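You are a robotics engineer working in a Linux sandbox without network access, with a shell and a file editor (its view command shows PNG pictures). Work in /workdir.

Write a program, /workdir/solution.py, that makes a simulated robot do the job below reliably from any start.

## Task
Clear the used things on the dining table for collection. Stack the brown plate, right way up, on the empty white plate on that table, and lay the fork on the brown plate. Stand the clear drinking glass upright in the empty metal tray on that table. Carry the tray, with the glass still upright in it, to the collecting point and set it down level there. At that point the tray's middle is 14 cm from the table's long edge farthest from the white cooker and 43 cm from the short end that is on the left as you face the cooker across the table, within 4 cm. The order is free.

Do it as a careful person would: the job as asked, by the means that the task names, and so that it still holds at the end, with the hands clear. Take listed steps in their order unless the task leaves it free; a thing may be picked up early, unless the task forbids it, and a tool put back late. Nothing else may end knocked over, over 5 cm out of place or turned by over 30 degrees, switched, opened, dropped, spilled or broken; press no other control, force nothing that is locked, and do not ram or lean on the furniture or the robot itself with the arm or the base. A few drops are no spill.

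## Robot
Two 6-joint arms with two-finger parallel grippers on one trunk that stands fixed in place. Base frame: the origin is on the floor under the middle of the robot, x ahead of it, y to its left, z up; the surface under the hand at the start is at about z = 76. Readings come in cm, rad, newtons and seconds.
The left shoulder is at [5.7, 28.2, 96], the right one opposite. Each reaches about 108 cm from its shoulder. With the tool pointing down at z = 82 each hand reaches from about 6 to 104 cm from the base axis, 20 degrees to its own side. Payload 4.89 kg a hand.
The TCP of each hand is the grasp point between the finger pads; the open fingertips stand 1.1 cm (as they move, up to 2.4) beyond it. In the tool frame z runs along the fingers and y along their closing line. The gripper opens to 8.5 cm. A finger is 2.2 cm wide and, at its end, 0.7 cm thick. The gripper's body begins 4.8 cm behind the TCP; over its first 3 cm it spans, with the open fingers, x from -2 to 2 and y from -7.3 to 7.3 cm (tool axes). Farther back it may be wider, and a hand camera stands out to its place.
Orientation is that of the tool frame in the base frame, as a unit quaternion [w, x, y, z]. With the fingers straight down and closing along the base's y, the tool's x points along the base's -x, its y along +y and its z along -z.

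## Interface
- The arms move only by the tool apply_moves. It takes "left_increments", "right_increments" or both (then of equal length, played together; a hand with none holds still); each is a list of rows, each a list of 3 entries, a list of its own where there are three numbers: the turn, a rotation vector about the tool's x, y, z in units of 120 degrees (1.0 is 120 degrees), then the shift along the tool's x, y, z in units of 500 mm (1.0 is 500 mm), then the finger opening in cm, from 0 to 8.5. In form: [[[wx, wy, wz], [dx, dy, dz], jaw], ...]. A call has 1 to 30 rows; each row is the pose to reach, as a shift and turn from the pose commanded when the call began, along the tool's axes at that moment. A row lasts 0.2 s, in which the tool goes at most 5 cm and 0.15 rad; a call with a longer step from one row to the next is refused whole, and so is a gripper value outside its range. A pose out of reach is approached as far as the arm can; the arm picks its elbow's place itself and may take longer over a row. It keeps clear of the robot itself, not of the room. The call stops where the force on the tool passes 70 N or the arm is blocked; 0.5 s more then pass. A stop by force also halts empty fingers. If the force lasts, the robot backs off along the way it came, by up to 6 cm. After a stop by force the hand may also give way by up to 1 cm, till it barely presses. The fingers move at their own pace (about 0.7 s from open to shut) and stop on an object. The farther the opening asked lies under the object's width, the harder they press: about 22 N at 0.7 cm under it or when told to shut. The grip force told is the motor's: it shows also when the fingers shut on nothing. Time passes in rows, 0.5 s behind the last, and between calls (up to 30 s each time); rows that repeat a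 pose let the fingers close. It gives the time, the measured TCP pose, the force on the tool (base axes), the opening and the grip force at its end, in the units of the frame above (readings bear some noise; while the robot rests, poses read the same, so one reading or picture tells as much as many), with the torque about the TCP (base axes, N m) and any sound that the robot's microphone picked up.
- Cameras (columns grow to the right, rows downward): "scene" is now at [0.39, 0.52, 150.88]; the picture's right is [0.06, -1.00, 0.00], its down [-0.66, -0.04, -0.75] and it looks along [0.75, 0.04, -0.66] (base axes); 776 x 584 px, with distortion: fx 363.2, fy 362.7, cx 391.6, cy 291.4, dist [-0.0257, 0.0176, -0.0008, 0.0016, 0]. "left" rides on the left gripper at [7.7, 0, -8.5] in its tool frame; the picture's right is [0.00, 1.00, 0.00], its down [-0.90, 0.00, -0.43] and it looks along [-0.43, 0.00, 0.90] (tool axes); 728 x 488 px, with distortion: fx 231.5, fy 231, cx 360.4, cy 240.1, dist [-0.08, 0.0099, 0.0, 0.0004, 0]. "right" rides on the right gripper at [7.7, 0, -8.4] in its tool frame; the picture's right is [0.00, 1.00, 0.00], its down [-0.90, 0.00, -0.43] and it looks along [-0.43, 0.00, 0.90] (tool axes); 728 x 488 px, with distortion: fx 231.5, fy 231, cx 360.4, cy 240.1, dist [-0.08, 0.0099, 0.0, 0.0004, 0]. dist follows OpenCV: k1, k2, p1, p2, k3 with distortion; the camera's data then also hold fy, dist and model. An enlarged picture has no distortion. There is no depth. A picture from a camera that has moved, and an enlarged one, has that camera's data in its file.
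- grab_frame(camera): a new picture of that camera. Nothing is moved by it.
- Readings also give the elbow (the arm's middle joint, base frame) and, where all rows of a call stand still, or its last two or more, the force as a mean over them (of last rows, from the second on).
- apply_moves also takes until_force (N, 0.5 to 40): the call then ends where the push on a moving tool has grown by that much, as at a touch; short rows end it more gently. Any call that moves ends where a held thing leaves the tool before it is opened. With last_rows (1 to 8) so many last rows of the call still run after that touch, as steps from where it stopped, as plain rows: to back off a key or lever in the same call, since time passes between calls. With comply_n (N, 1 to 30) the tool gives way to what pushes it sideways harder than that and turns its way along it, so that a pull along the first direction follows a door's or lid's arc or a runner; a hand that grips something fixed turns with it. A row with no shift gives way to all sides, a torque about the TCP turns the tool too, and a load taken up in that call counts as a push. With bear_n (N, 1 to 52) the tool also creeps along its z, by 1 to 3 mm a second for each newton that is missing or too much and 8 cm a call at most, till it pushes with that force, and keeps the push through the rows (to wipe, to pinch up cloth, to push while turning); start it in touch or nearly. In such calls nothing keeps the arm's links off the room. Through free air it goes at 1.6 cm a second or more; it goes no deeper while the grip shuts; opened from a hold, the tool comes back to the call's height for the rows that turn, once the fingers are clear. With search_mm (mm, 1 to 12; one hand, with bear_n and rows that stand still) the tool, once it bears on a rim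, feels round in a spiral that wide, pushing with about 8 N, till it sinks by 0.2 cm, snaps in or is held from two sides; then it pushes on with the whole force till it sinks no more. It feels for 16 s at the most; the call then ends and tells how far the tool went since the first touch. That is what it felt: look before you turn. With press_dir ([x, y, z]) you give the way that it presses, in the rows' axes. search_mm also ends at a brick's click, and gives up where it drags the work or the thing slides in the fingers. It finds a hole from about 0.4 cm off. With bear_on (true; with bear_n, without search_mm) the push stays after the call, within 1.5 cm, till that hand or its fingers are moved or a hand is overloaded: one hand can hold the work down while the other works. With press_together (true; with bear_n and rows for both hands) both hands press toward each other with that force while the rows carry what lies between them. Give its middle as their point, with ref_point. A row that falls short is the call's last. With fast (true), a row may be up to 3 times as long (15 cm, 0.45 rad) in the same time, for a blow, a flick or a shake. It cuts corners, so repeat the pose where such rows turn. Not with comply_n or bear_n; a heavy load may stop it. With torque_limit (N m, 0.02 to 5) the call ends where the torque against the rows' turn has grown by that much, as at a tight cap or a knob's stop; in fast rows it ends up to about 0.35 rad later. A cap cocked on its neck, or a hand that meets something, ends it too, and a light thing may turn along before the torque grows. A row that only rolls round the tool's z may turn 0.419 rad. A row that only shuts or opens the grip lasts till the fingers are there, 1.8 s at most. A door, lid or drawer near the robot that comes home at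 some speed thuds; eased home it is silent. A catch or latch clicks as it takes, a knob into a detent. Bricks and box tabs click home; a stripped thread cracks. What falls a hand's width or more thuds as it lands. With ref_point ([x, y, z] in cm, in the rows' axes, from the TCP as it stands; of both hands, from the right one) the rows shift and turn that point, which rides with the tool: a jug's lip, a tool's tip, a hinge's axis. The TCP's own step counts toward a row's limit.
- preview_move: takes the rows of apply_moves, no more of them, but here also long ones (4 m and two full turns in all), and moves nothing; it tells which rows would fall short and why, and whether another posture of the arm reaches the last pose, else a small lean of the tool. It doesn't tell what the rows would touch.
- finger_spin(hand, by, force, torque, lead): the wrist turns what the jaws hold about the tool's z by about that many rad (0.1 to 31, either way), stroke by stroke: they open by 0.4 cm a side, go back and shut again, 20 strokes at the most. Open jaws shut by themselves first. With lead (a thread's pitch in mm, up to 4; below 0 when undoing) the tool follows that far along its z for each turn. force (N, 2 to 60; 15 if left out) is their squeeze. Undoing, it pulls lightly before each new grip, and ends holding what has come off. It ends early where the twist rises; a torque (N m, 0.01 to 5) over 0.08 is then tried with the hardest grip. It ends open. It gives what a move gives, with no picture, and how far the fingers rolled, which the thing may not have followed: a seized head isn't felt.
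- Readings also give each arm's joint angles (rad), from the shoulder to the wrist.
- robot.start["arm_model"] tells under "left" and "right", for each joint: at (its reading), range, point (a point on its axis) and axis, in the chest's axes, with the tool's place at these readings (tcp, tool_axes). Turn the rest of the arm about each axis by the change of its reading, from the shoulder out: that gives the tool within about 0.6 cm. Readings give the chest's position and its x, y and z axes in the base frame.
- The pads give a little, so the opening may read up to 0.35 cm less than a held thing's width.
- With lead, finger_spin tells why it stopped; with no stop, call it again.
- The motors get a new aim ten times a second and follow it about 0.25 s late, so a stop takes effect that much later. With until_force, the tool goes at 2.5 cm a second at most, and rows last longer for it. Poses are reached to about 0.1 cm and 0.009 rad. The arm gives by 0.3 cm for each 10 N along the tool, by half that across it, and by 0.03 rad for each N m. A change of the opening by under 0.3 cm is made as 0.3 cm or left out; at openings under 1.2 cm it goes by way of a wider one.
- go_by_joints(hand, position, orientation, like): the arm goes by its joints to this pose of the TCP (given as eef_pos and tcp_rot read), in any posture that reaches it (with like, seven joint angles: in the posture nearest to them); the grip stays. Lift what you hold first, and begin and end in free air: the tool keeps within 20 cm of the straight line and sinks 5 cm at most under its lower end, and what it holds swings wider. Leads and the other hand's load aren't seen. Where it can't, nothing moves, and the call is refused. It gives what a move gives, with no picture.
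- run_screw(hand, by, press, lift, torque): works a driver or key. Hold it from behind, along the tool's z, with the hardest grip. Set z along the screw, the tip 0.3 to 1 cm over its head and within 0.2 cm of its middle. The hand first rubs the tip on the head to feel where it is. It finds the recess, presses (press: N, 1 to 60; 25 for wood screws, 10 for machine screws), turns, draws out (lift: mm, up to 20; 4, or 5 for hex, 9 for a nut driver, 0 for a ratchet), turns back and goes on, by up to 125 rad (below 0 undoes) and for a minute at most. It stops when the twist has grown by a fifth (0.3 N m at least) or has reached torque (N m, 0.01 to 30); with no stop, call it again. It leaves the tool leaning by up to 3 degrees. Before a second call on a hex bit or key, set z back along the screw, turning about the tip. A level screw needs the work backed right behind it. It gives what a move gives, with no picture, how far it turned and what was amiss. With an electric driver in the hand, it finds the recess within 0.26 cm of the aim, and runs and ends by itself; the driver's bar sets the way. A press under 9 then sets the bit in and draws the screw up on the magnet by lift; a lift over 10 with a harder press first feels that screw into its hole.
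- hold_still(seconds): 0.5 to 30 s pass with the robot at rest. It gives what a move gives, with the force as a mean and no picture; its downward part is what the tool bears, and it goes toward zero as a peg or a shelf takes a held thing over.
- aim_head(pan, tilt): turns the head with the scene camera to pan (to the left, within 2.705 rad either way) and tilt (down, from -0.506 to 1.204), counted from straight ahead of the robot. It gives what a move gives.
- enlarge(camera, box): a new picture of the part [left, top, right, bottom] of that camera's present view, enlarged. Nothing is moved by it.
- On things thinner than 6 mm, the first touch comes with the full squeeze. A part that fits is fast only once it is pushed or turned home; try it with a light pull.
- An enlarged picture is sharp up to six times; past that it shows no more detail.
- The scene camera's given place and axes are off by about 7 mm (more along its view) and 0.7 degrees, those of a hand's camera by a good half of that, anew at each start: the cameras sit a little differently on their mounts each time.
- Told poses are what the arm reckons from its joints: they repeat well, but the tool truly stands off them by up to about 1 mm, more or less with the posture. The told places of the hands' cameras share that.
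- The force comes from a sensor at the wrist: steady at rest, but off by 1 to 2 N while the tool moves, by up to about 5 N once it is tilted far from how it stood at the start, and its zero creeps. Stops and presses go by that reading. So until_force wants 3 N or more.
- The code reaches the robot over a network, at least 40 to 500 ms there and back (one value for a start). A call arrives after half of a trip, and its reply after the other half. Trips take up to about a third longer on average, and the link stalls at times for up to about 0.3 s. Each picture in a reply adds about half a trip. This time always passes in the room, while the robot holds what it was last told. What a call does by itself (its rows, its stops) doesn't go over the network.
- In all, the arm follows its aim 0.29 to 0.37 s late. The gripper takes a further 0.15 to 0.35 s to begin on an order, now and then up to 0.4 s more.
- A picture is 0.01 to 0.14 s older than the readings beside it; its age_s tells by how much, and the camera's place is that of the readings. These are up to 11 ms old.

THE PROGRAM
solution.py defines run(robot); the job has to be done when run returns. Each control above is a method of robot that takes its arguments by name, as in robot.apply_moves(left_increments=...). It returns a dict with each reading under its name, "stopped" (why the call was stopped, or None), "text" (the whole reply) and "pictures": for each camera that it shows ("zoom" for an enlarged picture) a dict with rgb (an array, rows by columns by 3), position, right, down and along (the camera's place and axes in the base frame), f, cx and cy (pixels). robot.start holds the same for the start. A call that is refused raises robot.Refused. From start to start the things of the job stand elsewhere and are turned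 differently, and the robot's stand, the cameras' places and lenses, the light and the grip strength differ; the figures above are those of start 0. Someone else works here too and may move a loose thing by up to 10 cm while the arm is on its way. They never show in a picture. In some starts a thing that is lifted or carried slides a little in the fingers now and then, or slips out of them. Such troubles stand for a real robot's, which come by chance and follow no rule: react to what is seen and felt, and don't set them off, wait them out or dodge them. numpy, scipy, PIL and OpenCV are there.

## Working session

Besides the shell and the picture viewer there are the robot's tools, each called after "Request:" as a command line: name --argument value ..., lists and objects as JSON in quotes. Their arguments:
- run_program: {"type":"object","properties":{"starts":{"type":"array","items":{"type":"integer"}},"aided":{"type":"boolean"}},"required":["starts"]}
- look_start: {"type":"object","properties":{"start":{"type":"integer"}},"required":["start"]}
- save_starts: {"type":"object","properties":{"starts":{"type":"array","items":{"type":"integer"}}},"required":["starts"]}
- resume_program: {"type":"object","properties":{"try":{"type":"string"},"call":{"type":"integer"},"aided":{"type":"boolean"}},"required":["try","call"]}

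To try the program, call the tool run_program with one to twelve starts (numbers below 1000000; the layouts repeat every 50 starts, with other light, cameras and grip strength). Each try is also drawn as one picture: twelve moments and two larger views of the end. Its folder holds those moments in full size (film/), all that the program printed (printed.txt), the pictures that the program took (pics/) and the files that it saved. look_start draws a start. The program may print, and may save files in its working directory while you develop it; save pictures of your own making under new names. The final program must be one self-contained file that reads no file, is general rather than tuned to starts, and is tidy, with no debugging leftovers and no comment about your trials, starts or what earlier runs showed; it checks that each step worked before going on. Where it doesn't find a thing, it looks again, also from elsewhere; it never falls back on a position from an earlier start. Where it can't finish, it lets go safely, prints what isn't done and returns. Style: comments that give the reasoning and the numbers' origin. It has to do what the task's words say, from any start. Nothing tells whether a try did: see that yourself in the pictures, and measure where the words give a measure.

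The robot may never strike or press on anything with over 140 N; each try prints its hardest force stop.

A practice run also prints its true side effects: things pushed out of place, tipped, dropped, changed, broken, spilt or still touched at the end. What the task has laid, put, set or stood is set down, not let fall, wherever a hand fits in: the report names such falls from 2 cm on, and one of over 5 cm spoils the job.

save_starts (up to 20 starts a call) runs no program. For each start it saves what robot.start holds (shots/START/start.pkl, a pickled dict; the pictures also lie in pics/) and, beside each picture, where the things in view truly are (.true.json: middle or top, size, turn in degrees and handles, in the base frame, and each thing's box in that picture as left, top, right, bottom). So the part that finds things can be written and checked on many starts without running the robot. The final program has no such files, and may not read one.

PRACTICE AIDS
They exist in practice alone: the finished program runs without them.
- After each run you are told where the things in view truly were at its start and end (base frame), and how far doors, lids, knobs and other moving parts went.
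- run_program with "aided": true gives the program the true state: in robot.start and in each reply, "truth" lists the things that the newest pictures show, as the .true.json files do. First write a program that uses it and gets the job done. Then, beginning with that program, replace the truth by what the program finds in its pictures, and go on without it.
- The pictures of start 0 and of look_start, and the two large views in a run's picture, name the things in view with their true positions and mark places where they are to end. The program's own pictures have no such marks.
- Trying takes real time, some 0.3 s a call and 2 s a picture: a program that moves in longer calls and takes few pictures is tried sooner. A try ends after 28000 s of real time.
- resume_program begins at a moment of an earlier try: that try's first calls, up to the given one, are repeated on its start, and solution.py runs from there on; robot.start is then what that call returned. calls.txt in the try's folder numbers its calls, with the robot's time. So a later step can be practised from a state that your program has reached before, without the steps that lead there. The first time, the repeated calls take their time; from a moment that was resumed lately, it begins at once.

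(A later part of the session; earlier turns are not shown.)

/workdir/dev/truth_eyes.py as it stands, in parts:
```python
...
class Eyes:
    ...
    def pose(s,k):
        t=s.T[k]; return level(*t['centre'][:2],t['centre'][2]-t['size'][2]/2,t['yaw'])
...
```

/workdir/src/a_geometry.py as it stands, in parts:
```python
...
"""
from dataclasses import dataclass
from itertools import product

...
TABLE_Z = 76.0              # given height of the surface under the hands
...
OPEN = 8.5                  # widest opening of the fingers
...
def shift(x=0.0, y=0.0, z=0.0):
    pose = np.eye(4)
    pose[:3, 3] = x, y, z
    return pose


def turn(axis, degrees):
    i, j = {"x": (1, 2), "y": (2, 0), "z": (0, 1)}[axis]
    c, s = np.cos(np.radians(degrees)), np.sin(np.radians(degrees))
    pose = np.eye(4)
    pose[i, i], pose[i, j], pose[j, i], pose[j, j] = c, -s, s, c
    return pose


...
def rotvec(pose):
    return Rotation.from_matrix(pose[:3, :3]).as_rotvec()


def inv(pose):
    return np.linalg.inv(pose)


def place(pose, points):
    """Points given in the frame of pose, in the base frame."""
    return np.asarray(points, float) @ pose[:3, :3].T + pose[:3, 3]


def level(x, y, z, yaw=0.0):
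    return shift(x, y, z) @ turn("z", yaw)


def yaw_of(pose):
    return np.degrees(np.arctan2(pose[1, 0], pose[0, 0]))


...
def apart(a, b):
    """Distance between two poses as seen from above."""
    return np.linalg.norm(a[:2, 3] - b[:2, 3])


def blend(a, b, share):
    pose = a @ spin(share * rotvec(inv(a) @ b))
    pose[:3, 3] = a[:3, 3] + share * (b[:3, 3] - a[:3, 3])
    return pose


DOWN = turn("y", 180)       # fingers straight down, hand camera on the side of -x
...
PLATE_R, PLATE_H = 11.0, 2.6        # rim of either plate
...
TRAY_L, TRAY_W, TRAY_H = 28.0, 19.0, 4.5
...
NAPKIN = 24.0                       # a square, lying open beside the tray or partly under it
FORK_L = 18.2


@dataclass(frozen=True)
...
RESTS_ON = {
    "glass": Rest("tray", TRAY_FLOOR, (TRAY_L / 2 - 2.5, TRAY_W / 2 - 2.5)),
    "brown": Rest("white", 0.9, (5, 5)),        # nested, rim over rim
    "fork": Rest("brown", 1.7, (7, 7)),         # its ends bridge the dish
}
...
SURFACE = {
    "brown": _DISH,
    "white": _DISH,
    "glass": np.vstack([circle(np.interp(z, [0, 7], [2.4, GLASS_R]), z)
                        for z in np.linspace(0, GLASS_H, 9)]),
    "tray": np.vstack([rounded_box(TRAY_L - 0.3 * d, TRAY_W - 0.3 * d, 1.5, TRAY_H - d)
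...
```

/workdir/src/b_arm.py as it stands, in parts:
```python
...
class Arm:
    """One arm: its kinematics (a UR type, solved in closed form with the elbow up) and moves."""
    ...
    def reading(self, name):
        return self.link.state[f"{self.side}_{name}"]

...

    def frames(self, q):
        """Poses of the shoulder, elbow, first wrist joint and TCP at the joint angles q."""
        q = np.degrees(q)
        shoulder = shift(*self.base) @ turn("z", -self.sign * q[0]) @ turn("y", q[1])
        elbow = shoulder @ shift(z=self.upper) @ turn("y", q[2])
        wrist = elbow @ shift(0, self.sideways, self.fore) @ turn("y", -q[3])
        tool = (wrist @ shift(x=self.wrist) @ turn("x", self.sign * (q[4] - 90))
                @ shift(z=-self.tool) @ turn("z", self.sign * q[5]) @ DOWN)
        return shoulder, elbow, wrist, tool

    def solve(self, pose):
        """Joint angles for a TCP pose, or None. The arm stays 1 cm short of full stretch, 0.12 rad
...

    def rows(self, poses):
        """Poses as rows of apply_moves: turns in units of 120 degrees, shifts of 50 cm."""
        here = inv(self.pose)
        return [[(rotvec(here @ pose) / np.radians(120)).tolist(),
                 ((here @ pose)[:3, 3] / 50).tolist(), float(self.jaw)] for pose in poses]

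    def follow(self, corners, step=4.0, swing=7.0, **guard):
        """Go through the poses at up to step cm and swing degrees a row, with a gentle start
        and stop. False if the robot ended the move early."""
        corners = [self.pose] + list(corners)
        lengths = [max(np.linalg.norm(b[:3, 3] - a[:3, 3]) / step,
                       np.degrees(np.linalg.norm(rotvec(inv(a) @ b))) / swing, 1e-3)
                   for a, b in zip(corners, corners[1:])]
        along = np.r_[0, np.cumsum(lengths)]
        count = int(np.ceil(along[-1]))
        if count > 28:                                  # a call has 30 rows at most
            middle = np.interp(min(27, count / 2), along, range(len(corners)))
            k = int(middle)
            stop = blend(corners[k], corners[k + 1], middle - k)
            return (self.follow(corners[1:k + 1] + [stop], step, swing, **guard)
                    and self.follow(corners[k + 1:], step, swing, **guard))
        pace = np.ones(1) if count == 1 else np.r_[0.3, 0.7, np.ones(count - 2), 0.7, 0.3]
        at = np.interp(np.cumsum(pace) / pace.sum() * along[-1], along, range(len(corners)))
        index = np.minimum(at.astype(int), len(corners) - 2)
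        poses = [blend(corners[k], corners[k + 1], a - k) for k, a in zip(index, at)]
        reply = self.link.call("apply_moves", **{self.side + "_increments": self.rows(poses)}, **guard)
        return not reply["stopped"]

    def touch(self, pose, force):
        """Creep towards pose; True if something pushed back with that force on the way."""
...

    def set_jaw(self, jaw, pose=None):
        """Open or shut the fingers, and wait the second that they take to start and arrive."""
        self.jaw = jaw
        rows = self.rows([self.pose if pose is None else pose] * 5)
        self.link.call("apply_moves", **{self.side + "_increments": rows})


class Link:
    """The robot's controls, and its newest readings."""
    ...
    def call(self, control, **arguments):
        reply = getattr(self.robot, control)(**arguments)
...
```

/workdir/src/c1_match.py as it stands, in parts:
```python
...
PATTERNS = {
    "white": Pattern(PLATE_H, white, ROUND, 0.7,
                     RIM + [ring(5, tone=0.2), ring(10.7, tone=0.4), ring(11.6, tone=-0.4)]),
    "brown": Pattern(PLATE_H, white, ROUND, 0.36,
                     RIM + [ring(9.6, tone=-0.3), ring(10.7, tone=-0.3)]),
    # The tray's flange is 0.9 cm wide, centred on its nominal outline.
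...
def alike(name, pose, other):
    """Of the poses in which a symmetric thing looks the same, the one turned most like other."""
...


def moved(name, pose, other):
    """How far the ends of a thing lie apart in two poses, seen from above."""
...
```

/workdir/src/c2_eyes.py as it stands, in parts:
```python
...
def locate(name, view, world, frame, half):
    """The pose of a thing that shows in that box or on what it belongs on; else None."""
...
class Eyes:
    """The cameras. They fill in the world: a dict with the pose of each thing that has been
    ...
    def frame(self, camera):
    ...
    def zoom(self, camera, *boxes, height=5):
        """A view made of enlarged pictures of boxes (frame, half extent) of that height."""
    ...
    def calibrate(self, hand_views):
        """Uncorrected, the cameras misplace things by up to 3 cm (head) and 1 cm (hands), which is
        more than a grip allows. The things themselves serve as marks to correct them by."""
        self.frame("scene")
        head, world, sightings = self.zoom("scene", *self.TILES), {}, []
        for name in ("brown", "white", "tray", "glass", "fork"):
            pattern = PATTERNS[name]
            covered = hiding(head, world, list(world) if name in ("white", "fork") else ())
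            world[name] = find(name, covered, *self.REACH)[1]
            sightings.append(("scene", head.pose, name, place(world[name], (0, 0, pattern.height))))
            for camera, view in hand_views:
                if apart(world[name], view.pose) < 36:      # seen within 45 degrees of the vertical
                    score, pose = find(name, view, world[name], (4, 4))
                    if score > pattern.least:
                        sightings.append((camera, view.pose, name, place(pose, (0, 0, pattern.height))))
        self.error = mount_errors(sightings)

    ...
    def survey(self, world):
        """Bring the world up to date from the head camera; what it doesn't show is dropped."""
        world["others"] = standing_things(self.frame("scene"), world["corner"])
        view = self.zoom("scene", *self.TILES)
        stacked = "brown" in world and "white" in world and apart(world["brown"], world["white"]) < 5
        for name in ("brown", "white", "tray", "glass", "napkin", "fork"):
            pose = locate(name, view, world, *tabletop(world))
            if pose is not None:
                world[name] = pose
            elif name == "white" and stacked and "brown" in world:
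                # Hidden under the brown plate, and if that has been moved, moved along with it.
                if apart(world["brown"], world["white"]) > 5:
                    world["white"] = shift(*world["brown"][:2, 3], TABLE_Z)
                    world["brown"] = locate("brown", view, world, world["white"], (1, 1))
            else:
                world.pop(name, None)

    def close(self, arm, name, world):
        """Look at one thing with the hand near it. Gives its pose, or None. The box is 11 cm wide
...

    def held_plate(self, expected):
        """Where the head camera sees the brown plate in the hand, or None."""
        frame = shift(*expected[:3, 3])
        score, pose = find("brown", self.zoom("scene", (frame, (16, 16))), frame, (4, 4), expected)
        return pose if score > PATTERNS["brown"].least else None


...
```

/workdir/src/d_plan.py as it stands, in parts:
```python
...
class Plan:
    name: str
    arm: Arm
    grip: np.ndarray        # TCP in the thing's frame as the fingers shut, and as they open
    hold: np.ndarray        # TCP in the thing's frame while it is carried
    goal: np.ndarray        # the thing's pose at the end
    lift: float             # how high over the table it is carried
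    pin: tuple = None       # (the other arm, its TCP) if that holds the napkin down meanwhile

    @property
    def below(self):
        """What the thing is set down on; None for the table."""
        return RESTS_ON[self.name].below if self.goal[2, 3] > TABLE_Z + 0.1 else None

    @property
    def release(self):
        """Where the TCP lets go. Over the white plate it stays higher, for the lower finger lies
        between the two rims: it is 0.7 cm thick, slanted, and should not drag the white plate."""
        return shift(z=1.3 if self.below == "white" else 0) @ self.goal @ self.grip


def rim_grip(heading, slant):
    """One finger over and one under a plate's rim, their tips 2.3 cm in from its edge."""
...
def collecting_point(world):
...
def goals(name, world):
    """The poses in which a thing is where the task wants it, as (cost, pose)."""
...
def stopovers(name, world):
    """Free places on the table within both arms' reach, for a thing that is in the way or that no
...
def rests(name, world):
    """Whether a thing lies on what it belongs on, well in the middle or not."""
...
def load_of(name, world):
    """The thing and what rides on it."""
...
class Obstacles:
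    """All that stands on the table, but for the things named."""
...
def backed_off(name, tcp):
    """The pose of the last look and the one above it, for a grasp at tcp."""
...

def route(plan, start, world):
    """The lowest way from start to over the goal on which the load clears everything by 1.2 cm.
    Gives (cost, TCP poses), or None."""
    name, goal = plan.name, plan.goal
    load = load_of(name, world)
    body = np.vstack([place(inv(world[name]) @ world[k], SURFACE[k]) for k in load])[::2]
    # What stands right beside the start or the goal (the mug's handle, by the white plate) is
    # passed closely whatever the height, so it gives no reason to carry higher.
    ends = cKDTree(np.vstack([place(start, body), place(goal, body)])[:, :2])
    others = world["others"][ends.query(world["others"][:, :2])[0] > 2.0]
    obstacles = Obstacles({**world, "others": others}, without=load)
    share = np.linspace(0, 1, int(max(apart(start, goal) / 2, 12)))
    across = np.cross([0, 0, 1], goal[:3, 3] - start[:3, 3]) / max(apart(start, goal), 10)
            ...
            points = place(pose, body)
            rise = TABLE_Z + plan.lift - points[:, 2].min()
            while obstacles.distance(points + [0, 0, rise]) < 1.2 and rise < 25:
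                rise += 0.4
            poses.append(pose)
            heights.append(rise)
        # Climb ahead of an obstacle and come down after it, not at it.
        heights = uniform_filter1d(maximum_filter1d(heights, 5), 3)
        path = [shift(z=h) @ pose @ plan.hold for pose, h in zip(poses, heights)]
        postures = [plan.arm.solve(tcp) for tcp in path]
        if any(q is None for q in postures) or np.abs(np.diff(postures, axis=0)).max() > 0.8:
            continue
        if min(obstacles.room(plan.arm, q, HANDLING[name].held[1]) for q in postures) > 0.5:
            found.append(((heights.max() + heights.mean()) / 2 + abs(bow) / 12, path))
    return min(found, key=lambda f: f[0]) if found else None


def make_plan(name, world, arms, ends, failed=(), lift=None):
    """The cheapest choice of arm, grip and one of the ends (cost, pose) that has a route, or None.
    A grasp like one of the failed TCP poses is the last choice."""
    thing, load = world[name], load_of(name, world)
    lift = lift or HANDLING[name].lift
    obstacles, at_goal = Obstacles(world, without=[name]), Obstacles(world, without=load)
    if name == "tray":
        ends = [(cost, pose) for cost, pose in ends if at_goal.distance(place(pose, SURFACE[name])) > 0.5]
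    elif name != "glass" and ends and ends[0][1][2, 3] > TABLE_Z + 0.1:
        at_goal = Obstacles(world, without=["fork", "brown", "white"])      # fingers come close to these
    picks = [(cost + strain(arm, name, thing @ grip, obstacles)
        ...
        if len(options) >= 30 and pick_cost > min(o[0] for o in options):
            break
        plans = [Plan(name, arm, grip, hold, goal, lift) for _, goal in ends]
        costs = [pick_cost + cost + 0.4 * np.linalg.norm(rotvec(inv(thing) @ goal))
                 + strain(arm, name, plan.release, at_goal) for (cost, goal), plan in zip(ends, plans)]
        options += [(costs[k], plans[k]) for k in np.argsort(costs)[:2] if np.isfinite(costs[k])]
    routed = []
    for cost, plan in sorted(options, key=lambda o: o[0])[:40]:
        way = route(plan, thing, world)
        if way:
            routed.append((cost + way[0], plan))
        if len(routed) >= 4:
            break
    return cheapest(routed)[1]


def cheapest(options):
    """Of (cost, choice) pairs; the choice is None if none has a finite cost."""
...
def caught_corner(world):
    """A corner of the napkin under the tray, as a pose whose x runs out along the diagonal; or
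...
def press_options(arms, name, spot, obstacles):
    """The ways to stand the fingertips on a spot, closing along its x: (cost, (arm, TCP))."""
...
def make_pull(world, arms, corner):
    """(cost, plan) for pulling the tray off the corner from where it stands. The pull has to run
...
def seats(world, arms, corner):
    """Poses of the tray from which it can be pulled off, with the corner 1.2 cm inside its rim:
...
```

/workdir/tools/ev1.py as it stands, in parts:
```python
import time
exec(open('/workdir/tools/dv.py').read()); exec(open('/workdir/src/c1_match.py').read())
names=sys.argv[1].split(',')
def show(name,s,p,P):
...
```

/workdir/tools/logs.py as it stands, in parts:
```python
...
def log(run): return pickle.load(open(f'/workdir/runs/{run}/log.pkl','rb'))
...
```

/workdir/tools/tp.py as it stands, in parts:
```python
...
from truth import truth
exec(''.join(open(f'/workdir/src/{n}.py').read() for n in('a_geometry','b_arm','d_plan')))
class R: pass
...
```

View /workdir/start0/pics/000_scene.png

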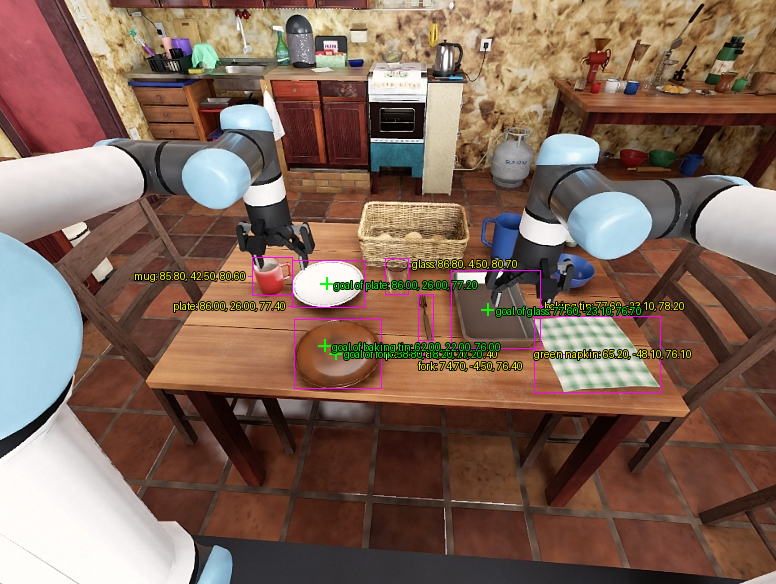

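```bash
cd /workdir && cp src/e_job.py dev/old_job.py && cat > src/e_job.py <<'EOF'


# ---------------------------------------------------------------------------- the job

WORDS = {"glass": "the glass does not stand upright in the tray",
         "brown": "the brown plate is not stacked on the white plate",
         "fork": "the fork does not lie on the brown plate",
         "tray": "the tray is not at the collecting point",
         "napkin": "the napkin is not back in its place"}
WAITS_FOR = {"fork": "brown", "tray": "glass", "napkin": "tray"}
ATTEMPTS = 6                # at any one kind of step


def open_steps(world):
    """The steps that the world doesn't show as done, in the order in which they are taken: the
    glass first, for it is tall and easily upset; the tray late, for its place may be taken."""
    def within(name, other, cm):
        return name in world and other in world and apart(world[name], world[other]) < cm

    done = {"glass": rests("glass", world),
            "brown": within("brown", "white", 2.5),     # farther off it would ride on the rim
            "fork": within("fork", "brown", 4.5),
            # For these two, half of what the task allows.
            "tray": "tray" in world and apart(world["tray"], collecting_point(world)) < 2.0,
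            "napkin": "napkin" not in world or "napkin's place" not in world
                      or moved("napkin", world["napkin"], world["napkin's place"]) < 2.5}
    return [name for name in done if not done[name]]


def parking(arm):
    """Out of the head camera's way and 36 cm over the table, clear of all that stands on it."""
    return shift(58, 46 * arm.sign, 112) @ DOWN


class Job:
    def __init__(self, robot):
        self.link = Link(robot)
        self.arms = [Arm(self.link, "left"), Arm(self.link, "right")]
        self.eyes = Eyes(self.link, self.arms)
        self.world = {}
        self.attempts = Counter()
        self.failed = []        # TCP poses of grasps that came to nothing
        self.doubted = {}       # where the survey had put things that the close look didn't confirm

    def run(self):
        self.get_bearings()
        while "corner" in self.world:
            self.look()
            plan = self.choose()
            if plan is None:
                break
            self.carry_out(plan)

    # ------------------------------------------------------------------------ looking

    def tour(self):
        """Lead each hand over the middle of the table, and stop with it turned three ways."""
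        for arm in self.arms:
            for y, yaw in ((12, 90), (16, 0), (16, -90)):
                arm.follow([level(69, y * arm.sign, 107, yaw * arm.sign) @ DOWN])
                yield arm.side
            arm.follow([parking(arm)])

    def get_bearings(self):
        for arm in self.arms:
            arm.follow([parking(arm)])
        self.link.call("aim_head", pan=0.0, tilt=0.8)       # the table in the middle of the picture
        self.eyes.calibrate([(side, self.eyes.frame(side)) for side in self.tour()])
        left = self.arms[0]
        for x, y in ((0, 0), (-8, 14), (8, -14), (8, 14)):
            left.follow([shift(x, y) @ parking(left)])
            corner = self.eyes.corner(left.side)
            if corner is not None:
                self.world["corner"] = corner
                break
        left.follow([parking(left)])

    def look(self):
        """Survey the table; the hand cameras search for what the head camera doesn't show."""
        self.eyes.survey(self.world)
        if any(name not in self.world for name in SURFACE):
            for side in self.tour():
                self.eyes.search(side, self.world)

    # ------------------------------------------------------------------------ choosing

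    def choose(self):
        """The next plan; None when all is done or nothing more can be done."""
        world, todo = self.world, open_steps(self.world)
        ready = [name for name in todo if WAITS_FOR.get(name) not in todo and name in world
                 and (name not in RESTS_ON or RESTS_ON[name].below in world)]
        if ready == ["napkin"]:
            return self.attempt("goal", "napkin", lambda: make_slide(world, self.arms))
        stages = [[("goal", name) for name in ready] + [("stopover", name) for name in ready]]
        corner = caught_corner(world) if "tray" in todo else None
        if corner is not None:
            # The tray is freed while it is empty. If there is no room for that, room is made.
            unhook = [] if rests("glass", world) else [("pull", "tray"), ("seat", "tray")]
            stages.insert(0, unhook + [("goal", name) for name in ready if name in ("brown", "fork")]
                          + [("stopover", "glass")] * ("glass" in world))
        # A high way, over the glass say, is the last resort: what slips out there falls far.
        for stage, ceiling in product(stages, (7, 30)):
            for kind, name in stage:
                plan = self.attempt(kind, name, lambda: self.plan(kind, name, corner, ceiling))
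                if plan:
                    return plan
        return None

    def attempt(self, kind, name, make):
        """Make a plan of a kind that has attempts left, and count it."""
        limit = 2 if kind == "stopover" else ATTEMPTS
        plan = make() if self.attempts[kind, name] < limit else None
        self.attempts[kind, name] += plan is not None
        return plan

    def plan(self, kind, name, corner, ceiling):
        world, arms = self.world, self.arms
        if kind == "pull":
            return make_pull(world, arms, corner)[1]
        if kind == "seat":
            return make_plan(name, world, arms, seats(world, arms, corner), self.failed, ceiling, SEAT_LIFT)
        ends = goals(name, world) if kind == "goal" else stopovers(name, world)
        return make_plan(name, world, arms, ends, self.failed, ceiling)

    # ------------------------------------------------------------------------ acting

    def carry_out(self, plan):
        arm = plan.arm
        if plan.name == "tray" and "napkin" in self.world:
            self.world.setdefault("napkin's place", self.world["napkin"])
        if self.approach(plan):
            if plan.name == "napkin":
                self.slide(plan)
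            else:
                (self.pull if plan.pin else self.move)(plan)
                self.let_go(plan)
        self.park(arm)

    def travel(self, arm, target, jaw):
        """Bring the empty hand to target, evenly in its joints, in an arch where things are near."""
        obstacles = Obstacles(self.world)
        start, end = arm.joints, arm.solve(target)
        share = np.linspace(0, 1, int(np.abs(end - start).max() / 0.1) + 3)[1:-1]
        even = start + share[:, None] * (end - start)
        most, best = -np.inf, None
        for arch in (0, 4, 8, 14):
            path = [shift(z=arch * np.sin(np.pi * s) ** 0.5) @ arm.frames(q)[3] for s, q in zip(share, even)]
            postures = [arm.solve(pose) for pose in path] if arch else even
            if all(q is not None for q in postures):
                room = min(obstacles.room(arm, q, OPEN) for q in postures)
                if room > most + 0.3:
                    most, best = room, path
                if room > 3:
                    break
        arm.jaw = jaw
        return arm.follow(best + [target], step=4.5, swing=8.0)

    def park(self, arm):
        arm.follow([shift(z=HOVER) @ arm.pose], step=2.5)
        self.travel(arm, parking(arm), OPEN)

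    def come_near(self, arm, name, tcp):
        """Go to the pose of the last look. The way down is guarded: things may have been moved."""
        near, hover = backed_off(name, tcp)
        return self.travel(arm, hover, HANDLING[name].jaw) and arm.follow([near], step=0.5, until_force=8)

    def approach(self, plan):
        """Bring the hand near the thing, and see that this is still where the survey had it."""
        name, surveyed = plan.name, self.world[plan.name]
        if not self.come_near(plan.arm, name, surveyed @ plan.grip):
            self.failed.append(surveyed @ plan.grip)
            return False
        seen = self.eyes.close(name, self.world, plan.arm.side)
        if seen is not None and moved(name, seen, surveyed) < 1.5:
            self.world[name] = seen
            return True
        if name in self.doubted and moved(name, self.doubted[name], surveyed) < 1.0:
            return True         # two surveys agree, and they have the better view
        self.doubted[name] = surveyed
        self.world[name] = surveyed if seen is None else seen
        return False

    def take(self, plan):
        """Close in, stopping at any touch, and shut the fingers. The opening tells what they hold."""
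        arm, tcp = plan.arm, self.world[plan.name] @ plan.grip
        arm.follow([tcp @ shift(z=-3), tcp], step=0.5, until_force=6)
        if np.linalg.norm((arm.pose - tcp)[:3, 3]) < 0.6:
            arm.set_jaw(0.0)
            least, most = HANDLING[plan.name].held
            if least <= arm.gap <= most:
                return True
        self.failed.append(tcp)
        return False

    def track(self, plan):
        """Keep the thing in the hand, and what rides on it, up to date in the world."""
        change = plan.arm.pose @ inv(plan.hold) @ inv(self.world[plan.name])
        for name in load_of(plan.name, self.world):
            self.world[name] = change @ self.world[name]

    def move(self, plan):
        """Take the thing to its goal. If it can't be set down there, bring it back."""
        arm, start = plan.arm, self.world[plan.name]
        way = route(plan, self.world)
        if way is None or not self.take(plan):
            return
        arm.follow([shift(z=1.5) @ arm.pose], step=1.0)
        if self.carry(plan, way) and self.set_down(plan):
            return
        if arm.holding:
            plan.goal = start
            if not (self.carry(plan, route(plan, self.world)) and self.set_down(plan)):
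                arm.lower()

    def carry(self, plan, way):
        """Go along the way to over the goal. Halfway and at its end, see if the aim still holds."""
        for _ in range(3):
            if way is None:
                return False
            path = way[1]
            for leg in (path[:len(path) // 2], path[len(path) // 2:]):
                went = plan.arm.follow(leg, step=2.2, swing=5.0)
                self.track(plan)
                if not (went and plan.arm.holding):
                    return False
                self.take_aim(plan)
                if apart(plan.goal @ plan.hold, path[-1]) > 2.0:
                    way = route(plan, self.world)
                    break
            else:
                return True
        return False

    def take_aim(self, plan):
        """What the thing is to go on may have been moved, and a plate swivels in the fingers."""
        world = self.world
        if plan.name == "brown":
            seen = self.eyes.held_plate(world["brown"])
            if seen is not None:
                aside = (inv(plan.arm.pose) @ seen)[0, 3]
                swivel = turn("y", -np.degrees(np.arcsin(np.clip(aside / PLATE_R, -0.5, 0.5))))
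                plan.hold = rim_grip(0, RIM_SLOPE, like=plan.hold) @ swivel
                plan.grip = rim_grip(0, RIM_GRIP, like=plan.hold) @ swivel
                self.track(plan)
        if plan.below:
            seen = self.eyes.close(plan.below, world)
            if seen is not None and moved(plan.below, seen, world[plan.below]) > 1.5:
                world[plan.below] = seen
                plan.goal = level(*place(seen, (0, 0, RESTS_ON[plan.name].rise)), yaw_of(plan.goal))

    def set_down(self, plan):
        """Lower the thing till it is felt to stand. If it meets something much too early, a rim
        say, lift it again. The slow part is the last 1.5 cm, as it may have slid down by that."""
        arm, tcp, before = plan.arm, plan.release, plan.arm.pose
        over = plan.goal @ plan.hold
        over[2, 3] = before[2, 3]
        # A plate's far edge comes down first, and the plate has to be pressed round in the pads.
        force, deeper = (9, 0.0) if plan.name == "brown" else (4, 1.5)
        arm.follow([over, shift(z=1.5) @ tcp], step=0.5, swing=2.0, until_force=force)
        if arm.pose[2, 3] > tcp[2, 3] + 3.0:
            arm.follow([before], step=1.0)
            return False
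        arm.touch(shift(z=-deeper) @ tcp, force)
        self.track(plan)
        return True

    def let_go(self, plan):
        """Open and back out along the fingers. Shut empty fingers stay shut: after a slip they
        may be inside the thing."""
        arm = plan.arm
        if arm.holding and plan.name == "brown":
            # Just wide enough, and rising so that the lower finger stays off what lies below.
            arm.set_jaw(1.5, arm.pose @ shift(y=-0.55))
        elif arm.holding:
            arm.set_jaw(HANDLING[plan.name].jaw)
        arm.follow([backed_off(plan.name, arm.pose)[0]], step=0.8)

    def pull(self, plan):
        """Pull the tray off the napkin's corner while the other hand holds the napkin down."""
        arm, (other, pin), start = plan.arm, plan.pin, self.world["tray"]
        if not self.take(plan):
            return
        seated = shift(z=plan.lift) @ arm.pose
        arm.follow([seated], step=0.5)
        slack = np.array(arm.reading("force"))
        if self.come_near(other, "pin", pin) and other.touch(shift(z=-1) @ pin, 5):
            # The corner comes out at up to 30 N; the finger's 45 N keep the cloth from following.
            other.press([other.pose] * 6, bear_n=45, bear_on=True)
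            arm.follow([shift(z=plan.lift) @ plan.goal @ plan.hold], step=0.3)
            if np.linalg.norm((arm.reading("force") - slack)[:2]) > 8:      # still hooked
                arm.follow([seated], step=0.3)
        other.follow([shift(z=3) @ other.pose], step=1.0)
        self.track(plan)
        arm.lower()
        self.park(other)

    def slide(self, plan):
        """Slide the napkin back to its place under two fingertips that press lightly."""
        arm, napkin = plan.arm, self.world["napkin"]
        if arm.touch(shift(z=-1) @ napkin @ plan.grip, 4):
            start, end = arm.pose, plan.goal @ inv(napkin) @ arm.pose
            shares = np.r_[0, 0, np.linspace(0, 1, 24), 1]
            arm.press([blend(start, end, share) for share in shares], bear_n=5)
            self.world["napkin"] = plan.goal

    def abandon(self):
        """Put down whatever is held, and lift the hands off."""
        for arm in self.arms:
            if arm.holding:
                arm.lower()
                arm.set_jaw(min(arm.gap + 1.5, OPEN))
            arm.follow([arm.pose @ shift(z=-5), shift(z=HOVER) @ arm.pose @ shift(z=-5)], step=1.0)


def run(robot):
    job = Job(robot)
    try:
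        job.run()
    except robot.Refused as refusal:
        print("The robot refused a move:", refusal)
        job.abandon()
    left_over = open_steps(job.world)
    for name in left_over:
        print("Not done:", WORDS[name])
    if not left_over:
        print("Done.")
EOF
python3 - <<'EOF'
import pickle,sys
sys.path.insert(0,'/workdir/tools')
from logs import *
L=log('010_start11')
for e in L[:12]: print(e['n'],e['control'],e['kw'],e.get('stopped'),e['state']['left_finger_gap'],e['state']['right_finger_gap'], list(e['cams']))
print(L[5]['text'][:1500])
import glob,collections
c=collections.Counter()
for f in glob.glob('/workdir/runs/*/log.pkl'):
    try:
        for e in pickle.load(open(f,'rb')):
            if e.get('stopped'): c[e['stopped'][:70]]+=1
    except Exception as x: pass
for k,v in c.most_common(): print(v,k)
EOF
```

```text
1 apply_moves {'left_increments': 7} None 8.51 8.51 []
2 apply_moves {'right_increments': 10} None 8.51 8.51 []
3 aim_head {'pan': 0.0, 'tilt': 0.8} None 8.51 8.51 []
4 grab_frame {'camera': 'left'} None 8.51 8.51 ['left']
5 grab_frame {'camera': 'right'} None 8.51 8.51 ['right']
6 grab_frame {'camera': 'scene'} None 8.51 8.51 ['scene']
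7 enlarge {'camera': 'scene', 'box': [196, 209, 430, 384]} None 8.51 8.51 ['zoom']
8 enlarge {'camera': 'scene', 'box': [352, 209, 587, 385]} None 8.51 8.51 ['zoom']
9 apply_moves {'left_increments': 16} None 8.51 8.51 []
10 grab_frame {'camera': 'left'} None 8.51 8.51 ['left']
11 apply_moves {'left_increments': 5} None 8.51 8.51 []
12 grab_frame {'camera': 'left'} None 8.51 8.51 ['left']
taken
16 stopped in row 8 (right hand): the force on the tool changed by as muc
14 stopped in row 8 (left hand): the force on the tool changed by as much
6 stopped in row 7 (left hand): the force on the tool changed by as much
2 stopped in row 6 (left hand): the force on the tool changed by as much
2 stopped in row 9 (left hand): the force on the tool changed by as much
1 stopped in row 5 (left hand): the held thing left the tool; the comman
1 stopped in row 7 (right hand): the force on the tool changed by as muc
1 stopped in row 9 (right hand): the force on the tool changed by as muc
1 stopped in row 9 (left hand): the held thing left the tool; the comman
1 stopped in row 5 (left hand): the force on the tool changed by as much
1 stopped in row 4 (right hand): the force on the tool changed by as muc
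1 stopped in row 3 (right hand): the force on the tool changed by as muc
```

```bash
cd /workdir && python3 - <<'EOF'
import re
def sub(path,old,new,count=1):
    s=open(path).read()
    assert s.count(old)>=1,(path,old)
    if count==1: assert s.count(old)==1,(path,old,s.count(old))
    open(path,'w').write(s.replace(old,new))
A,B,C1,C2,D,E=[f'src/{n}.py' for n in('a_geometry','b_arm','c1_match','c2_eyes','d_plan','e_job')]
sub(A,'from dataclasses import dataclass\n','from collections import Counter\nfrom contextlib import suppress\nfrom dataclasses import dataclass\n')
sub(A,'FORK_L = 18.2\n','FORK_L = 18.2\nTHINGS = ("brown", "white", "tray", "glass", "fork")     # the plates go by their colours\n')
# arm
sub(B,'''    def frames(self, q):''','''    @property
    def holding(self):
        """Told to shut, and kept apart by something; the thinnest is the tray's 0.3 cm wall."""
        return self.jaw == 0 and self.gap > 0.15

    def frames(self, q):''')
sub(B,'''    def rows(self, poses):
        """Poses as rows of apply_moves: turns in units of 120 degrees, shifts of 50 cm."""
        here = inv(self.pose)
        return [[(rotvec(here @ pose) / np.radians(120)).tolist(),
                 ((here @ pose)[:3, 3] / 50).tolist(), float(self.jaw)] for pose in poses]
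''','''    def play(self, poses, **options):
        """One row of apply_moves for each pose: turns in units of 120 degrees, shifts of 50 cm.
        False if the robot ended the call early."""
        here = inv(self.pose)
        rows = [[(rotvec(here @ pose) / np.radians(120)).tolist(),
                 ((here @ pose)[:3, 3] / 50).tolist(), float(self.jaw)] for pose in poses]
        return not self.link.call("apply_moves", **{self.side + "_increments": rows}, **options)["stopped"]
''')
sub(B,'''        and stop. False if the robot ended the move early."""''','''        and stop. False if the robot ended the move early or fell short."""''')
sub(B,'''        reply = self.link.call("apply_moves", **{self.side + "_increments": self.rows(poses)}, **guard)
        return not reply["stopped"]
''','''        return self.play(poses, **guard) and np.linalg.norm((self.pose - poses[-1])[:3, 3]) < 1.0
''')
sub(B,'''    def set_jaw(self, jaw, pose=None):''','''    def lower(self):
        """Straight down till what is held stands on something."""
        self.touch(shift(z=TABLE_Z - self.pose[2, 3]) @ self.pose, 4)

    def set_jaw(self, jaw, pose=None):''')
sub(B,'''        rows = self.rows([self.pose if pose is None else pose] * 5)
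        self.link.call("apply_moves", **{self.side + "_increments": rows})
''','''        self.play([self.pose if pose is None else pose] * 5)
''')
# eyes
sub(C2,'''for name in ("brown", "white", "tray", "glass", "fork"):''','for name in THINGS:')
sub(C2,'''for name in ("brown", "white", "tray", "glass", "napkin", "fork"):''','for name in (*THINGS, "napkin"):')
s=open(C2).read()
i=s.index('            elif name == "white" and stacked'); j=s.index('    def held_plate')
s=s[:i]+'''            elif name != "white" or not stacked:
                world.pop(name, None)
            elif "brown" in world and apart(world["brown"], world["white"]) > 5:
                world["white"] = shift(*world["brown"][:2, 3], TABLE_Z)     # moved, and still under it

    def search(self, hand, world):
        """Add what a hand's camera shows below it of the things that the world lacks."""
        missing = [name for name in THINGS if name not in world]
        view = self.frame(hand) if missing else None
        for name in missing:
            pose = locate(name, view, world, shift(73, self.arms[hand].pose[1, 3], TABLE_Z), (23, 30))
            if pose is not None:
                world[name] = pose

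    def close(self, name, world, hand=None):
        """Look at one thing with the head camera, or with that of a hand near it. Gives its pose,
        or None. The box is 11 cm wide to each side, for the thing may have been moved by 10. The
        glass and the fork show best to the hand; the rest it sees at a glancing angle or in part."""
        frame = shift(*world[name][:2, 3], TABLE_Z)
        size = {"glass": 8, "tray": 26}.get(name, 21)
        for camera in filter(None, (hand, "scene") if name in ("glass", "fork") else ("scene", hand)):
            view = self.zoom(camera, (frame, (size, size)), height=PATTERNS[name].height + 1)
            pose = locate(name, view, world, frame, (11, 11))
            if pose is not None:
                return pose
        return None

'''+s[j:]
open(C2,'w').write(s)
# plan
sub(D,'''def route(plan, start, world):
    """The lowest way from start to over the goal on which the load clears everything by 1.2 cm.
    Gives (cost, TCP poses), or None."""
    name, goal = plan.name, plan.goal
''','''def route(plan, world):
    """The lowest way to over the goal on which the load clears everything by 1.2 cm. Gives
    (cost, the thing's poses); the poses are None if there is no way."""
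    name, start, goal = plan.name, world[plan.name], plan.goal
''')
sub(D,'''        path = [shift(z=h) @ pose @ plan.hold for pose, h in zip(poses, heights)]
        postures = [plan.arm.solve(tcp) for tcp in path]
''','''        path = [shift(z=h) @ pose for pose, h in zip(poses, heights)]
        postures = [plan.arm.solve(pose @ plan.hold) for pose in path]
''')
sub(D,'''    return min(found, key=lambda f: f[0]) if found else None
''','''    return cheapest(found)
''')
sub(D,'''def make_plan(name, world, arms, ends, failed=(), lift=None):
    """The cheapest choice of arm, grip and one of the ends (cost, pose) that has a route, or None.
    A grasp like one of the failed TCP poses is the last choice."""''','''def make_plan(name, world, arms, ends, failed, ceiling, lift=None):
    """The cheapest choice of arm, grip and one of the ends (cost, pose) that has a route no higher
    over the table than the ceiling; or None. A grasp like a failed one is the last choice."""''')
sub(D,'''        way = route(plan, thing, world)
        if way:
            routed.append((cost + way[0], plan))
''','''        way_cost, way = route(plan, world)
        if way and max(pose[2, 3] for pose in way) < TABLE_Z + ceiling:
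            routed.append((cost + way_cost, plan))
''')
open(D,'a').write('''

def make_slide(world, arms):
    """The plan for sliding the napkin back to its place, by its middle; or None."""
    napkin = world["napkin"]
    press = cheapest(press_options(arms, "napkin", napkin, Obstacles(world)))[1]
    if press is None:
        return None
    grip = inv(napkin) @ press[1]
    return Plan("napkin", press[0], grip, grip, alike("napkin", world["napkin's place"], napkin), 0.0)
''')
# job
s=open(E).read()
i=s.index('    def choose(self):'); j=s.index('    # ------------------------------------------------------------------------ acting')
s=s[:i]+'''    def choose(self):
        """The next plan; None when all is done or nothing more can be done."""
        world, todo = self.world, open_steps(self.world)
        ready = [name for name in todo if WAITS_FOR.get(name) not in todo and name in world
                 and (name not in RESTS_ON or RESTS_ON[name].below in world)]
        stages = [[("goal", name) for name in ready] + [("stopover", name) for name in ready if name in THINGS]]
        corner = caught_corner(world) if "tray" in todo else None
        if corner is not None:
            # The tray is freed while it is empty. If there is no room for that, room is made.
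            unhook = [] if rests("glass", world) else [("pull", "tray"), ("seat", "tray")]
            stages.insert(0, unhook + [("goal", name) for name in ready if name in ("brown", "fork")]
                          + [("stopover", "glass")] * ("glass" in world))
        # A way higher than the tray's rim asks for is the last resort: what slips there falls far.
        for stage, ceiling in product(stages, (TRAY_H + 2.5, 30)):
            for kind, name in stage:
                plan = self.attempts[kind, name] < ATTEMPTS[kind] and self.plan(kind, name, corner, ceiling)
                if plan:
                    self.attempts[kind, name] += 1
                    return plan
        return None

    def plan(self, kind, name, corner, ceiling):
        world, arms = self.world, self.arms
        if name == "napkin":
            return make_slide(world, arms)
        if kind == "pull":
            return make_pull(world, arms, corner)[1]
        if kind == "seat":      # low, for the corner has to stay under the tray
            return make_plan(name, world, arms, seats(world, arms, corner), self.failed, ceiling, lift=1.2)
        ends = goals(name, world) if kind == "goal" else stopovers(name, world)
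        return make_plan(name, world, arms, ends, self.failed, ceiling)

'''+s[j:]
s=s.replace('ATTEMPTS = 6                # at any one kind of step','ATTEMPTS = {"goal": 7, "stopover": 3, "seat": 5, "pull": 5}     # for each thing; then it gives up')
i=s.index('    def move(self, plan):'); j=s.index('    def set_down(self, plan):')
s=s[:i]+'''    def move(self, plan):
        """Take the thing to its goal. If it can't be set down there, bring it back."""
        arm, start = plan.arm, self.world[plan.name]
        way = route(plan, self.world)[1]
        if way is None or not self.take(plan):
            return
        arm.follow([shift(z=min(plan.lift, 1.5)) @ arm.pose, way[0] @ plan.hold], step=1.2, swing=3.0)
        self.track(plan)
        if not (self.carry(plan, way) and self.set_down(plan)) and arm.holding:
            plan.goal = start
            if not (self.carry(plan, route(plan, self.world)[1]) and self.set_down(plan)) and arm.holding:
                arm.lower()

    def carry(self, plan, way, detours=2):
        """Go along the way to over the goal. Halfway and at its end, see if the aim still holds."""
        if way is None:
            return False
        for leg in (way[:len(way) // 2], way[len(way) // 2:]):
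            if not plan.arm.holding:
                return False
            went = plan.arm.follow([pose @ plan.hold for pose in leg], step=2.2, swing=5.0)
            self.track(plan)
            if not (went and plan.arm.holding):
                return False
            self.take_aim(plan)
            if apart(plan.goal, way[-1]) > 0.5:
                return detours > 0 and self.carry(plan, route(plan, self.world)[1], detours - 1)
        return True

    def take_aim(self, plan):
        """A plate may have swivelled between the pads, and what lies at the goal may have been moved."""
        world = self.world
        seen = self.eyes.held_plate(world["brown"]) if plan.name == "brown" else None
        if seen is not None:
            aside = plan.arm.pose[:3, 0] @ (seen - world["brown"])[:3, 3]
            swivel = turn("y", -np.degrees(aside / PLATE_R))
            plan.hold, plan.grip = plan.hold @ swivel, plan.grip @ swivel
            self.track(plan)
        seen = self.eyes.close(plan.below, world) if plan.below else None
        if seen is not None and moved(plan.below, seen, world[plan.below]) > 1.0:
            world[plan.below] = seen
            plan.goal = level(*place(seen, (0, 0, RESTS_ON[plan.name].rise)), yaw_of(plan.goal))

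'''+s[j:]
s=s.replace('other.press(','other.play(').replace('arm.press(','arm.play(').replace('for name in SURFACE):','for name in THINGS):')
s=s.replace('''        job.abandon()
''','''        with suppress(robot.Refused):
            job.abandon()
''')
open(E,'w').write(s)
EOF
cat > dev/logger.py <<'EOF'


import pickle, time
_N=[0]
def _p(*a): print(f'[{_N[0]}]',*a,file=open('notes.txt','a'))
_LOG=[]; _TAG=[None]; _TRUTH={}
_call=Link.call
def _truth(T):
    out={}; pl=[t for t in T if t['name']=='plate']
    for t in T:
        k={'fork':'fork','glass':'glass','baking tin':'tray','green napkin':'napkin','dinner place':'place'}.get(t['name'])
        if k: out[k]=t
    if len(pl)==2: out['brown'],out['white']=pl
    elif pl:
        w=_TRUTH.get('white'); out['white' if w is not None and pl[0]['foot_top_z'][0]<76.2 and np.hypot(*(np.array(pl[0]['centre'][:2])-w['centre'][:2]))<3 else 'brown']=pl[0]
    _TRUTH.update(out)
def _err(name,pose):
    if pose is None: return 'None'
    s=f'({pose[0,3]:.1f},{pose[1,3]:.1f},{pose[2,3]:.1f}'+(f' y{yaw_of(pose):.0f})' if name in('fork','tray','napkin','corner') else ')')
    t=_TRUTH.get(name)
    if t is not None and 'centre' in t:
        d=pose[:2,3]-t['centre'][:2]; s+=f'e{np.hypot(*d):.1f}'+('!!' if np.hypot(*d)>0.8 else '')
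    return s
def _logged(self,control,**kw):
    _N[0]+=1
    try: r=_call(self,control,**kw)
    except Exception as x:
        _p('  REFUSED',control,str(x)[:200]); raise
    e={k:v for k,v in r.items() if k not in('pictures',)}
    e['n']=_N[0]; e['control']=control; e['kw']={k:(v if 'increments' not in k else len(v)) for k,v in kw.items()}
    e['cams']={c:{k:v for k,v in p.items() if k!='rgb'} for c,p in r.get('pictures',{}).items()}
    e['tag']=_TAG[0]
    e['state']={k:v for k,v in self.state.items() if k not in('pictures','truth','text','arm_model')}
    if 'truth' in r and e['cams']: _truth(r['truth'])
    _LOG.append(e); pickle.dump(_LOG,open('log.pkl','wb'))
    if r.get('stopped') and 'as much as was asked' not in r['stopped']: _p('  STOP',r['stopped'][:110])
    if r.get('sound') or r.get('sounds'): _p('  SOUND',r.get('sound'),r.get('sounds'))
    return r
Link.call=_logged
_SC=[]; _SNAP=[]
_find=find
def find(name,*a,**k):
    r=_find(name,*a,**k); _SC.append((name,r[0])); return r
def _scores(name=None):
    s=' '.join(f'{n[:2]}{v:.2f}' for n,v in _SC); _SC.clear(); return s
def _wrap(cls,name,after):
    f=getattr(cls,name)
    def g(self,*a,**k):
        old=_TAG[0]; _TAG[0]=name+(':'+a[0] if a and isinstance(a[0],str) else ''); t=time.process_time()
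        r=f(self,*a,**k); _TAG[0]=old
        after(self,r,time.process_time()-t,*a); return r
    setattr(cls,name,g)
def _w(world): return ' '.join(f'{n}{_err(n,world.get(n))}' for n in(*THINGS,'napkin'))
def _snap(job): _SNAP.append(dict(n=_N[0],world=dict(job.world),error=job.eyes.error,attempts=dict(job.attempts))); pickle.dump(_SNAP,open('snap.pkl','wb'))
_wrap(Eyes,'calibrate',lambda s,r,t,*a:_p('calibrate',f'{t:.0f}s',_scores()))
_wrap(Eyes,'corner',lambda s,r,t,*a:_p('corner',_err('corner',r),_scores()))
_wrap(Eyes,'survey',lambda s,r,t,w:_p('SURVEY',f'{t:.0f}s',_w(w),'|',_scores()))
_wrap(Eyes,'search',lambda s,r,t,h,w:_p(' SEARCH',h,_w(w),'|',_scores()))
_wrap(Eyes,'close',lambda s,r,t,n,w,*a:_p('  close',n,_err(n,r),'' if r is None else f'moved {moved(n,r,w[n]):.1f}',_scores()))
_wrap(Eyes,'held_plate',lambda s,r,t,x:_p('  held',_err('brown',r),'exp',_err('brown',x),'true z',_TRUTH.get('brown',{}).get('foot_top_z'),_scores()))
def _plan(s,r,t,kind,name,*a):
    if not r: return _p(' plan',kind,name,'none',f'{t:.0f}s')
    z=(s.world[name]@r.grip)[:3,2]; _snap(s)
    _p('PLAN',kind,name,r.arm.side,f'lean {np.degrees(np.arccos(-z[2])):.0f} to ({r.goal[0,3]:.1f},{r.goal[1,3]:.1f}) turn {yaw_of(inv(s.world[name])@r.goal):.0f} {t:.0f}s')
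_wrap(Job,'plan',_plan)
def _f(a): return f'gap {a.gap:.2f} F {np.round(a.reading("force"),1).tolist()}'
_wrap(Job,'approach',lambda s,r,t,p:r or _p('  approach FAILED'))
_wrap(Job,'take',lambda s,r,t,p:_p('  take',r or 'FAILED',_f(p.arm),f'short {np.linalg.norm((p.arm.pose-s.world[p.name]@p.grip)[:3,3]):.2f}'))
_wrap(Job,'carry',lambda s,r,t,p,way,*a:_p('  carry',r or 'FAILED',_f(p.arm),way and f'h{max(q[2,3] for q in way)-76:.1f}'))
_wrap(Job,'set_down',lambda s,r,t,p:_p('  set_down',r or 'FAILED',_f(p.arm),f'dz {p.arm.pose[2,3]-p.release[2,3]:.2f}'))
_wrap(Job,'pull',lambda s,r,t,p:_p('  pulled',_f(p.arm),f'to go {apart(p.arm.pose,p.goal@p.hold):.1f}'))
_wrap(Job,'slide',lambda s,r,t,p:_p('  slid'))
_wrap(Job,'travel',lambda s,r,t,*a:r or _p('  travel FAILED'))
_wrap(Job,'let_go',lambda *a:None)
EOF
cat > build.sh <<'EOF'
#!/bin/bash
cd /workdir
S="src/a_geometry.py src/b_arm.py src/c1_match.py src/c2_eyes.py src/d_plan.py src/e_job.py"
case $1 in
 dev) cat $S dev/logger.py $2 > solution.py;;
 final) cat $S > solution.py;;
esac
python3 -m py_compile solution.py && wc -l solution.py; python3 -m pyflakes solution.py 2>/dev/null | head; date
EOF
./build.sh dev
```

```text
1463 solution.py
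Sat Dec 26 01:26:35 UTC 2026
```

Request:
run_program --starts '[0,11]' --aided true

```text
start 0: the program ran to its end; ended at 242 s after 108 calls; force stops 0; side effects: none; picture: runs/030_start0/film.png
truly, at the start (base frame, cm): plate middle [58.8, 18.2, 77.4], turned -97.0 degrees; plate middle [86.0, 26.0, 77.4], turned -90.0 degrees; fork middle [74.7, -4.5, 76.4], turned 7.0 degrees; glass middle [86.8, 4.5, 80.7], turned -109.0 degrees; baking tin middle [77.6, -23.1, 78.2], turned 4.0 degrees; dinner place top [65.0, 30.0, 76.0], turned -90.0 degrees; mug middle [85.8, 42.5, 80.6], turned -60.0 degrees; green napkin middle [65.2, -48.1, 76.1], its own corners [[51.3, -37.4, 76.1], [54.2, -61.2, 76.1], [78.2, -58.5, 76.1], [75.3, -34.8, 76.6]], 100% lying open
truly, at the end (base frame, cm): plate middle [85.8, 26.0, 78.3], turned -71.0 degrees; plate middle [86.1, 26.2, 77.4], turned -92.0 degrees; fork middle [85.7, 26.0, 79.2], turned 0.0 degrees; glass middle [62.4, 22.3, 81.1], turned -26.0 degrees; baking tin middle [62.4, 22.1, 78.2], turned 91.0 degrees; dinner place top [65.0, 30.0, 76.0], turned -90.0 degrees; green napkin middle [65.2, -48.1, 76.1], its own corners [[51.3, -37.4, 76.1], [54.2, -61.2, 76.1], [78.2, -58.5, 76.1], [75.3, -34.8, 76.6]], 100% lying open; mug middle [85.8, 42.5, 80.6], turned -60.0 degrees
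Done.

start 11: the program ran to its end; ended at 452 s after 161 calls; force stops 0; side effects: none; picture: runs/030_start11/film.png
truly, at the start (base frame, cm): plate middle [60.0, 16.0, 77.4], turned -90.0 degrees; plate middle [86.0, 26.0, 77.4], turned -90.0 degrees; fork middle [66.5, -3.2, 76.4], turned -152.0 degrees; glass middle [88.2, 7.6, 80.7], turned -82.0 degrees; baking tin middle [66.1, -27.3, 78.3], turned -9.0 degrees; dinner place top [65.0, 30.0, 76.0], turned -90.0 degrees; mug middle [85.8, 42.5, 80.6], turned -60.0 degrees; green napkin middle [65.2, -48.1, 76.1], its own corners [[51.3, -37.4, 76.1], [54.2, -61.2, 76.1], [78.2, -58.5, 76.1], [75.3, -34.8, 76.6]], 100% lying open
truly, at the end (base frame, cm): plate middle [86.0, 26.0, 78.3], turned -60.0 degrees; plate middle [86.2, 26.1, 77.4], turned -91.0 degrees; fork middle [86.0, 25.7, 79.3], turned -150.0 degrees; glass middle [61.7, 22.2, 81.1], turned -135.0 degrees; baking tin middle [62.2, 21.8, 78.2], turned -90.0 degrees; dinner place top [65.0, 30.0, 76.0], turned -90.0 degrees; green napkin middle [65.2, -48.1, 76.1], its own corners [[51.6, -37.3, 76.1], [54.4, -61.0, 76.1], [78.3, -58.2, 76.1], [75.1, -35.3, 76.6]], 100% lying open; mug middle [85.8, 42.5, 80.6], turned -60.0 degrees
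Done.
```

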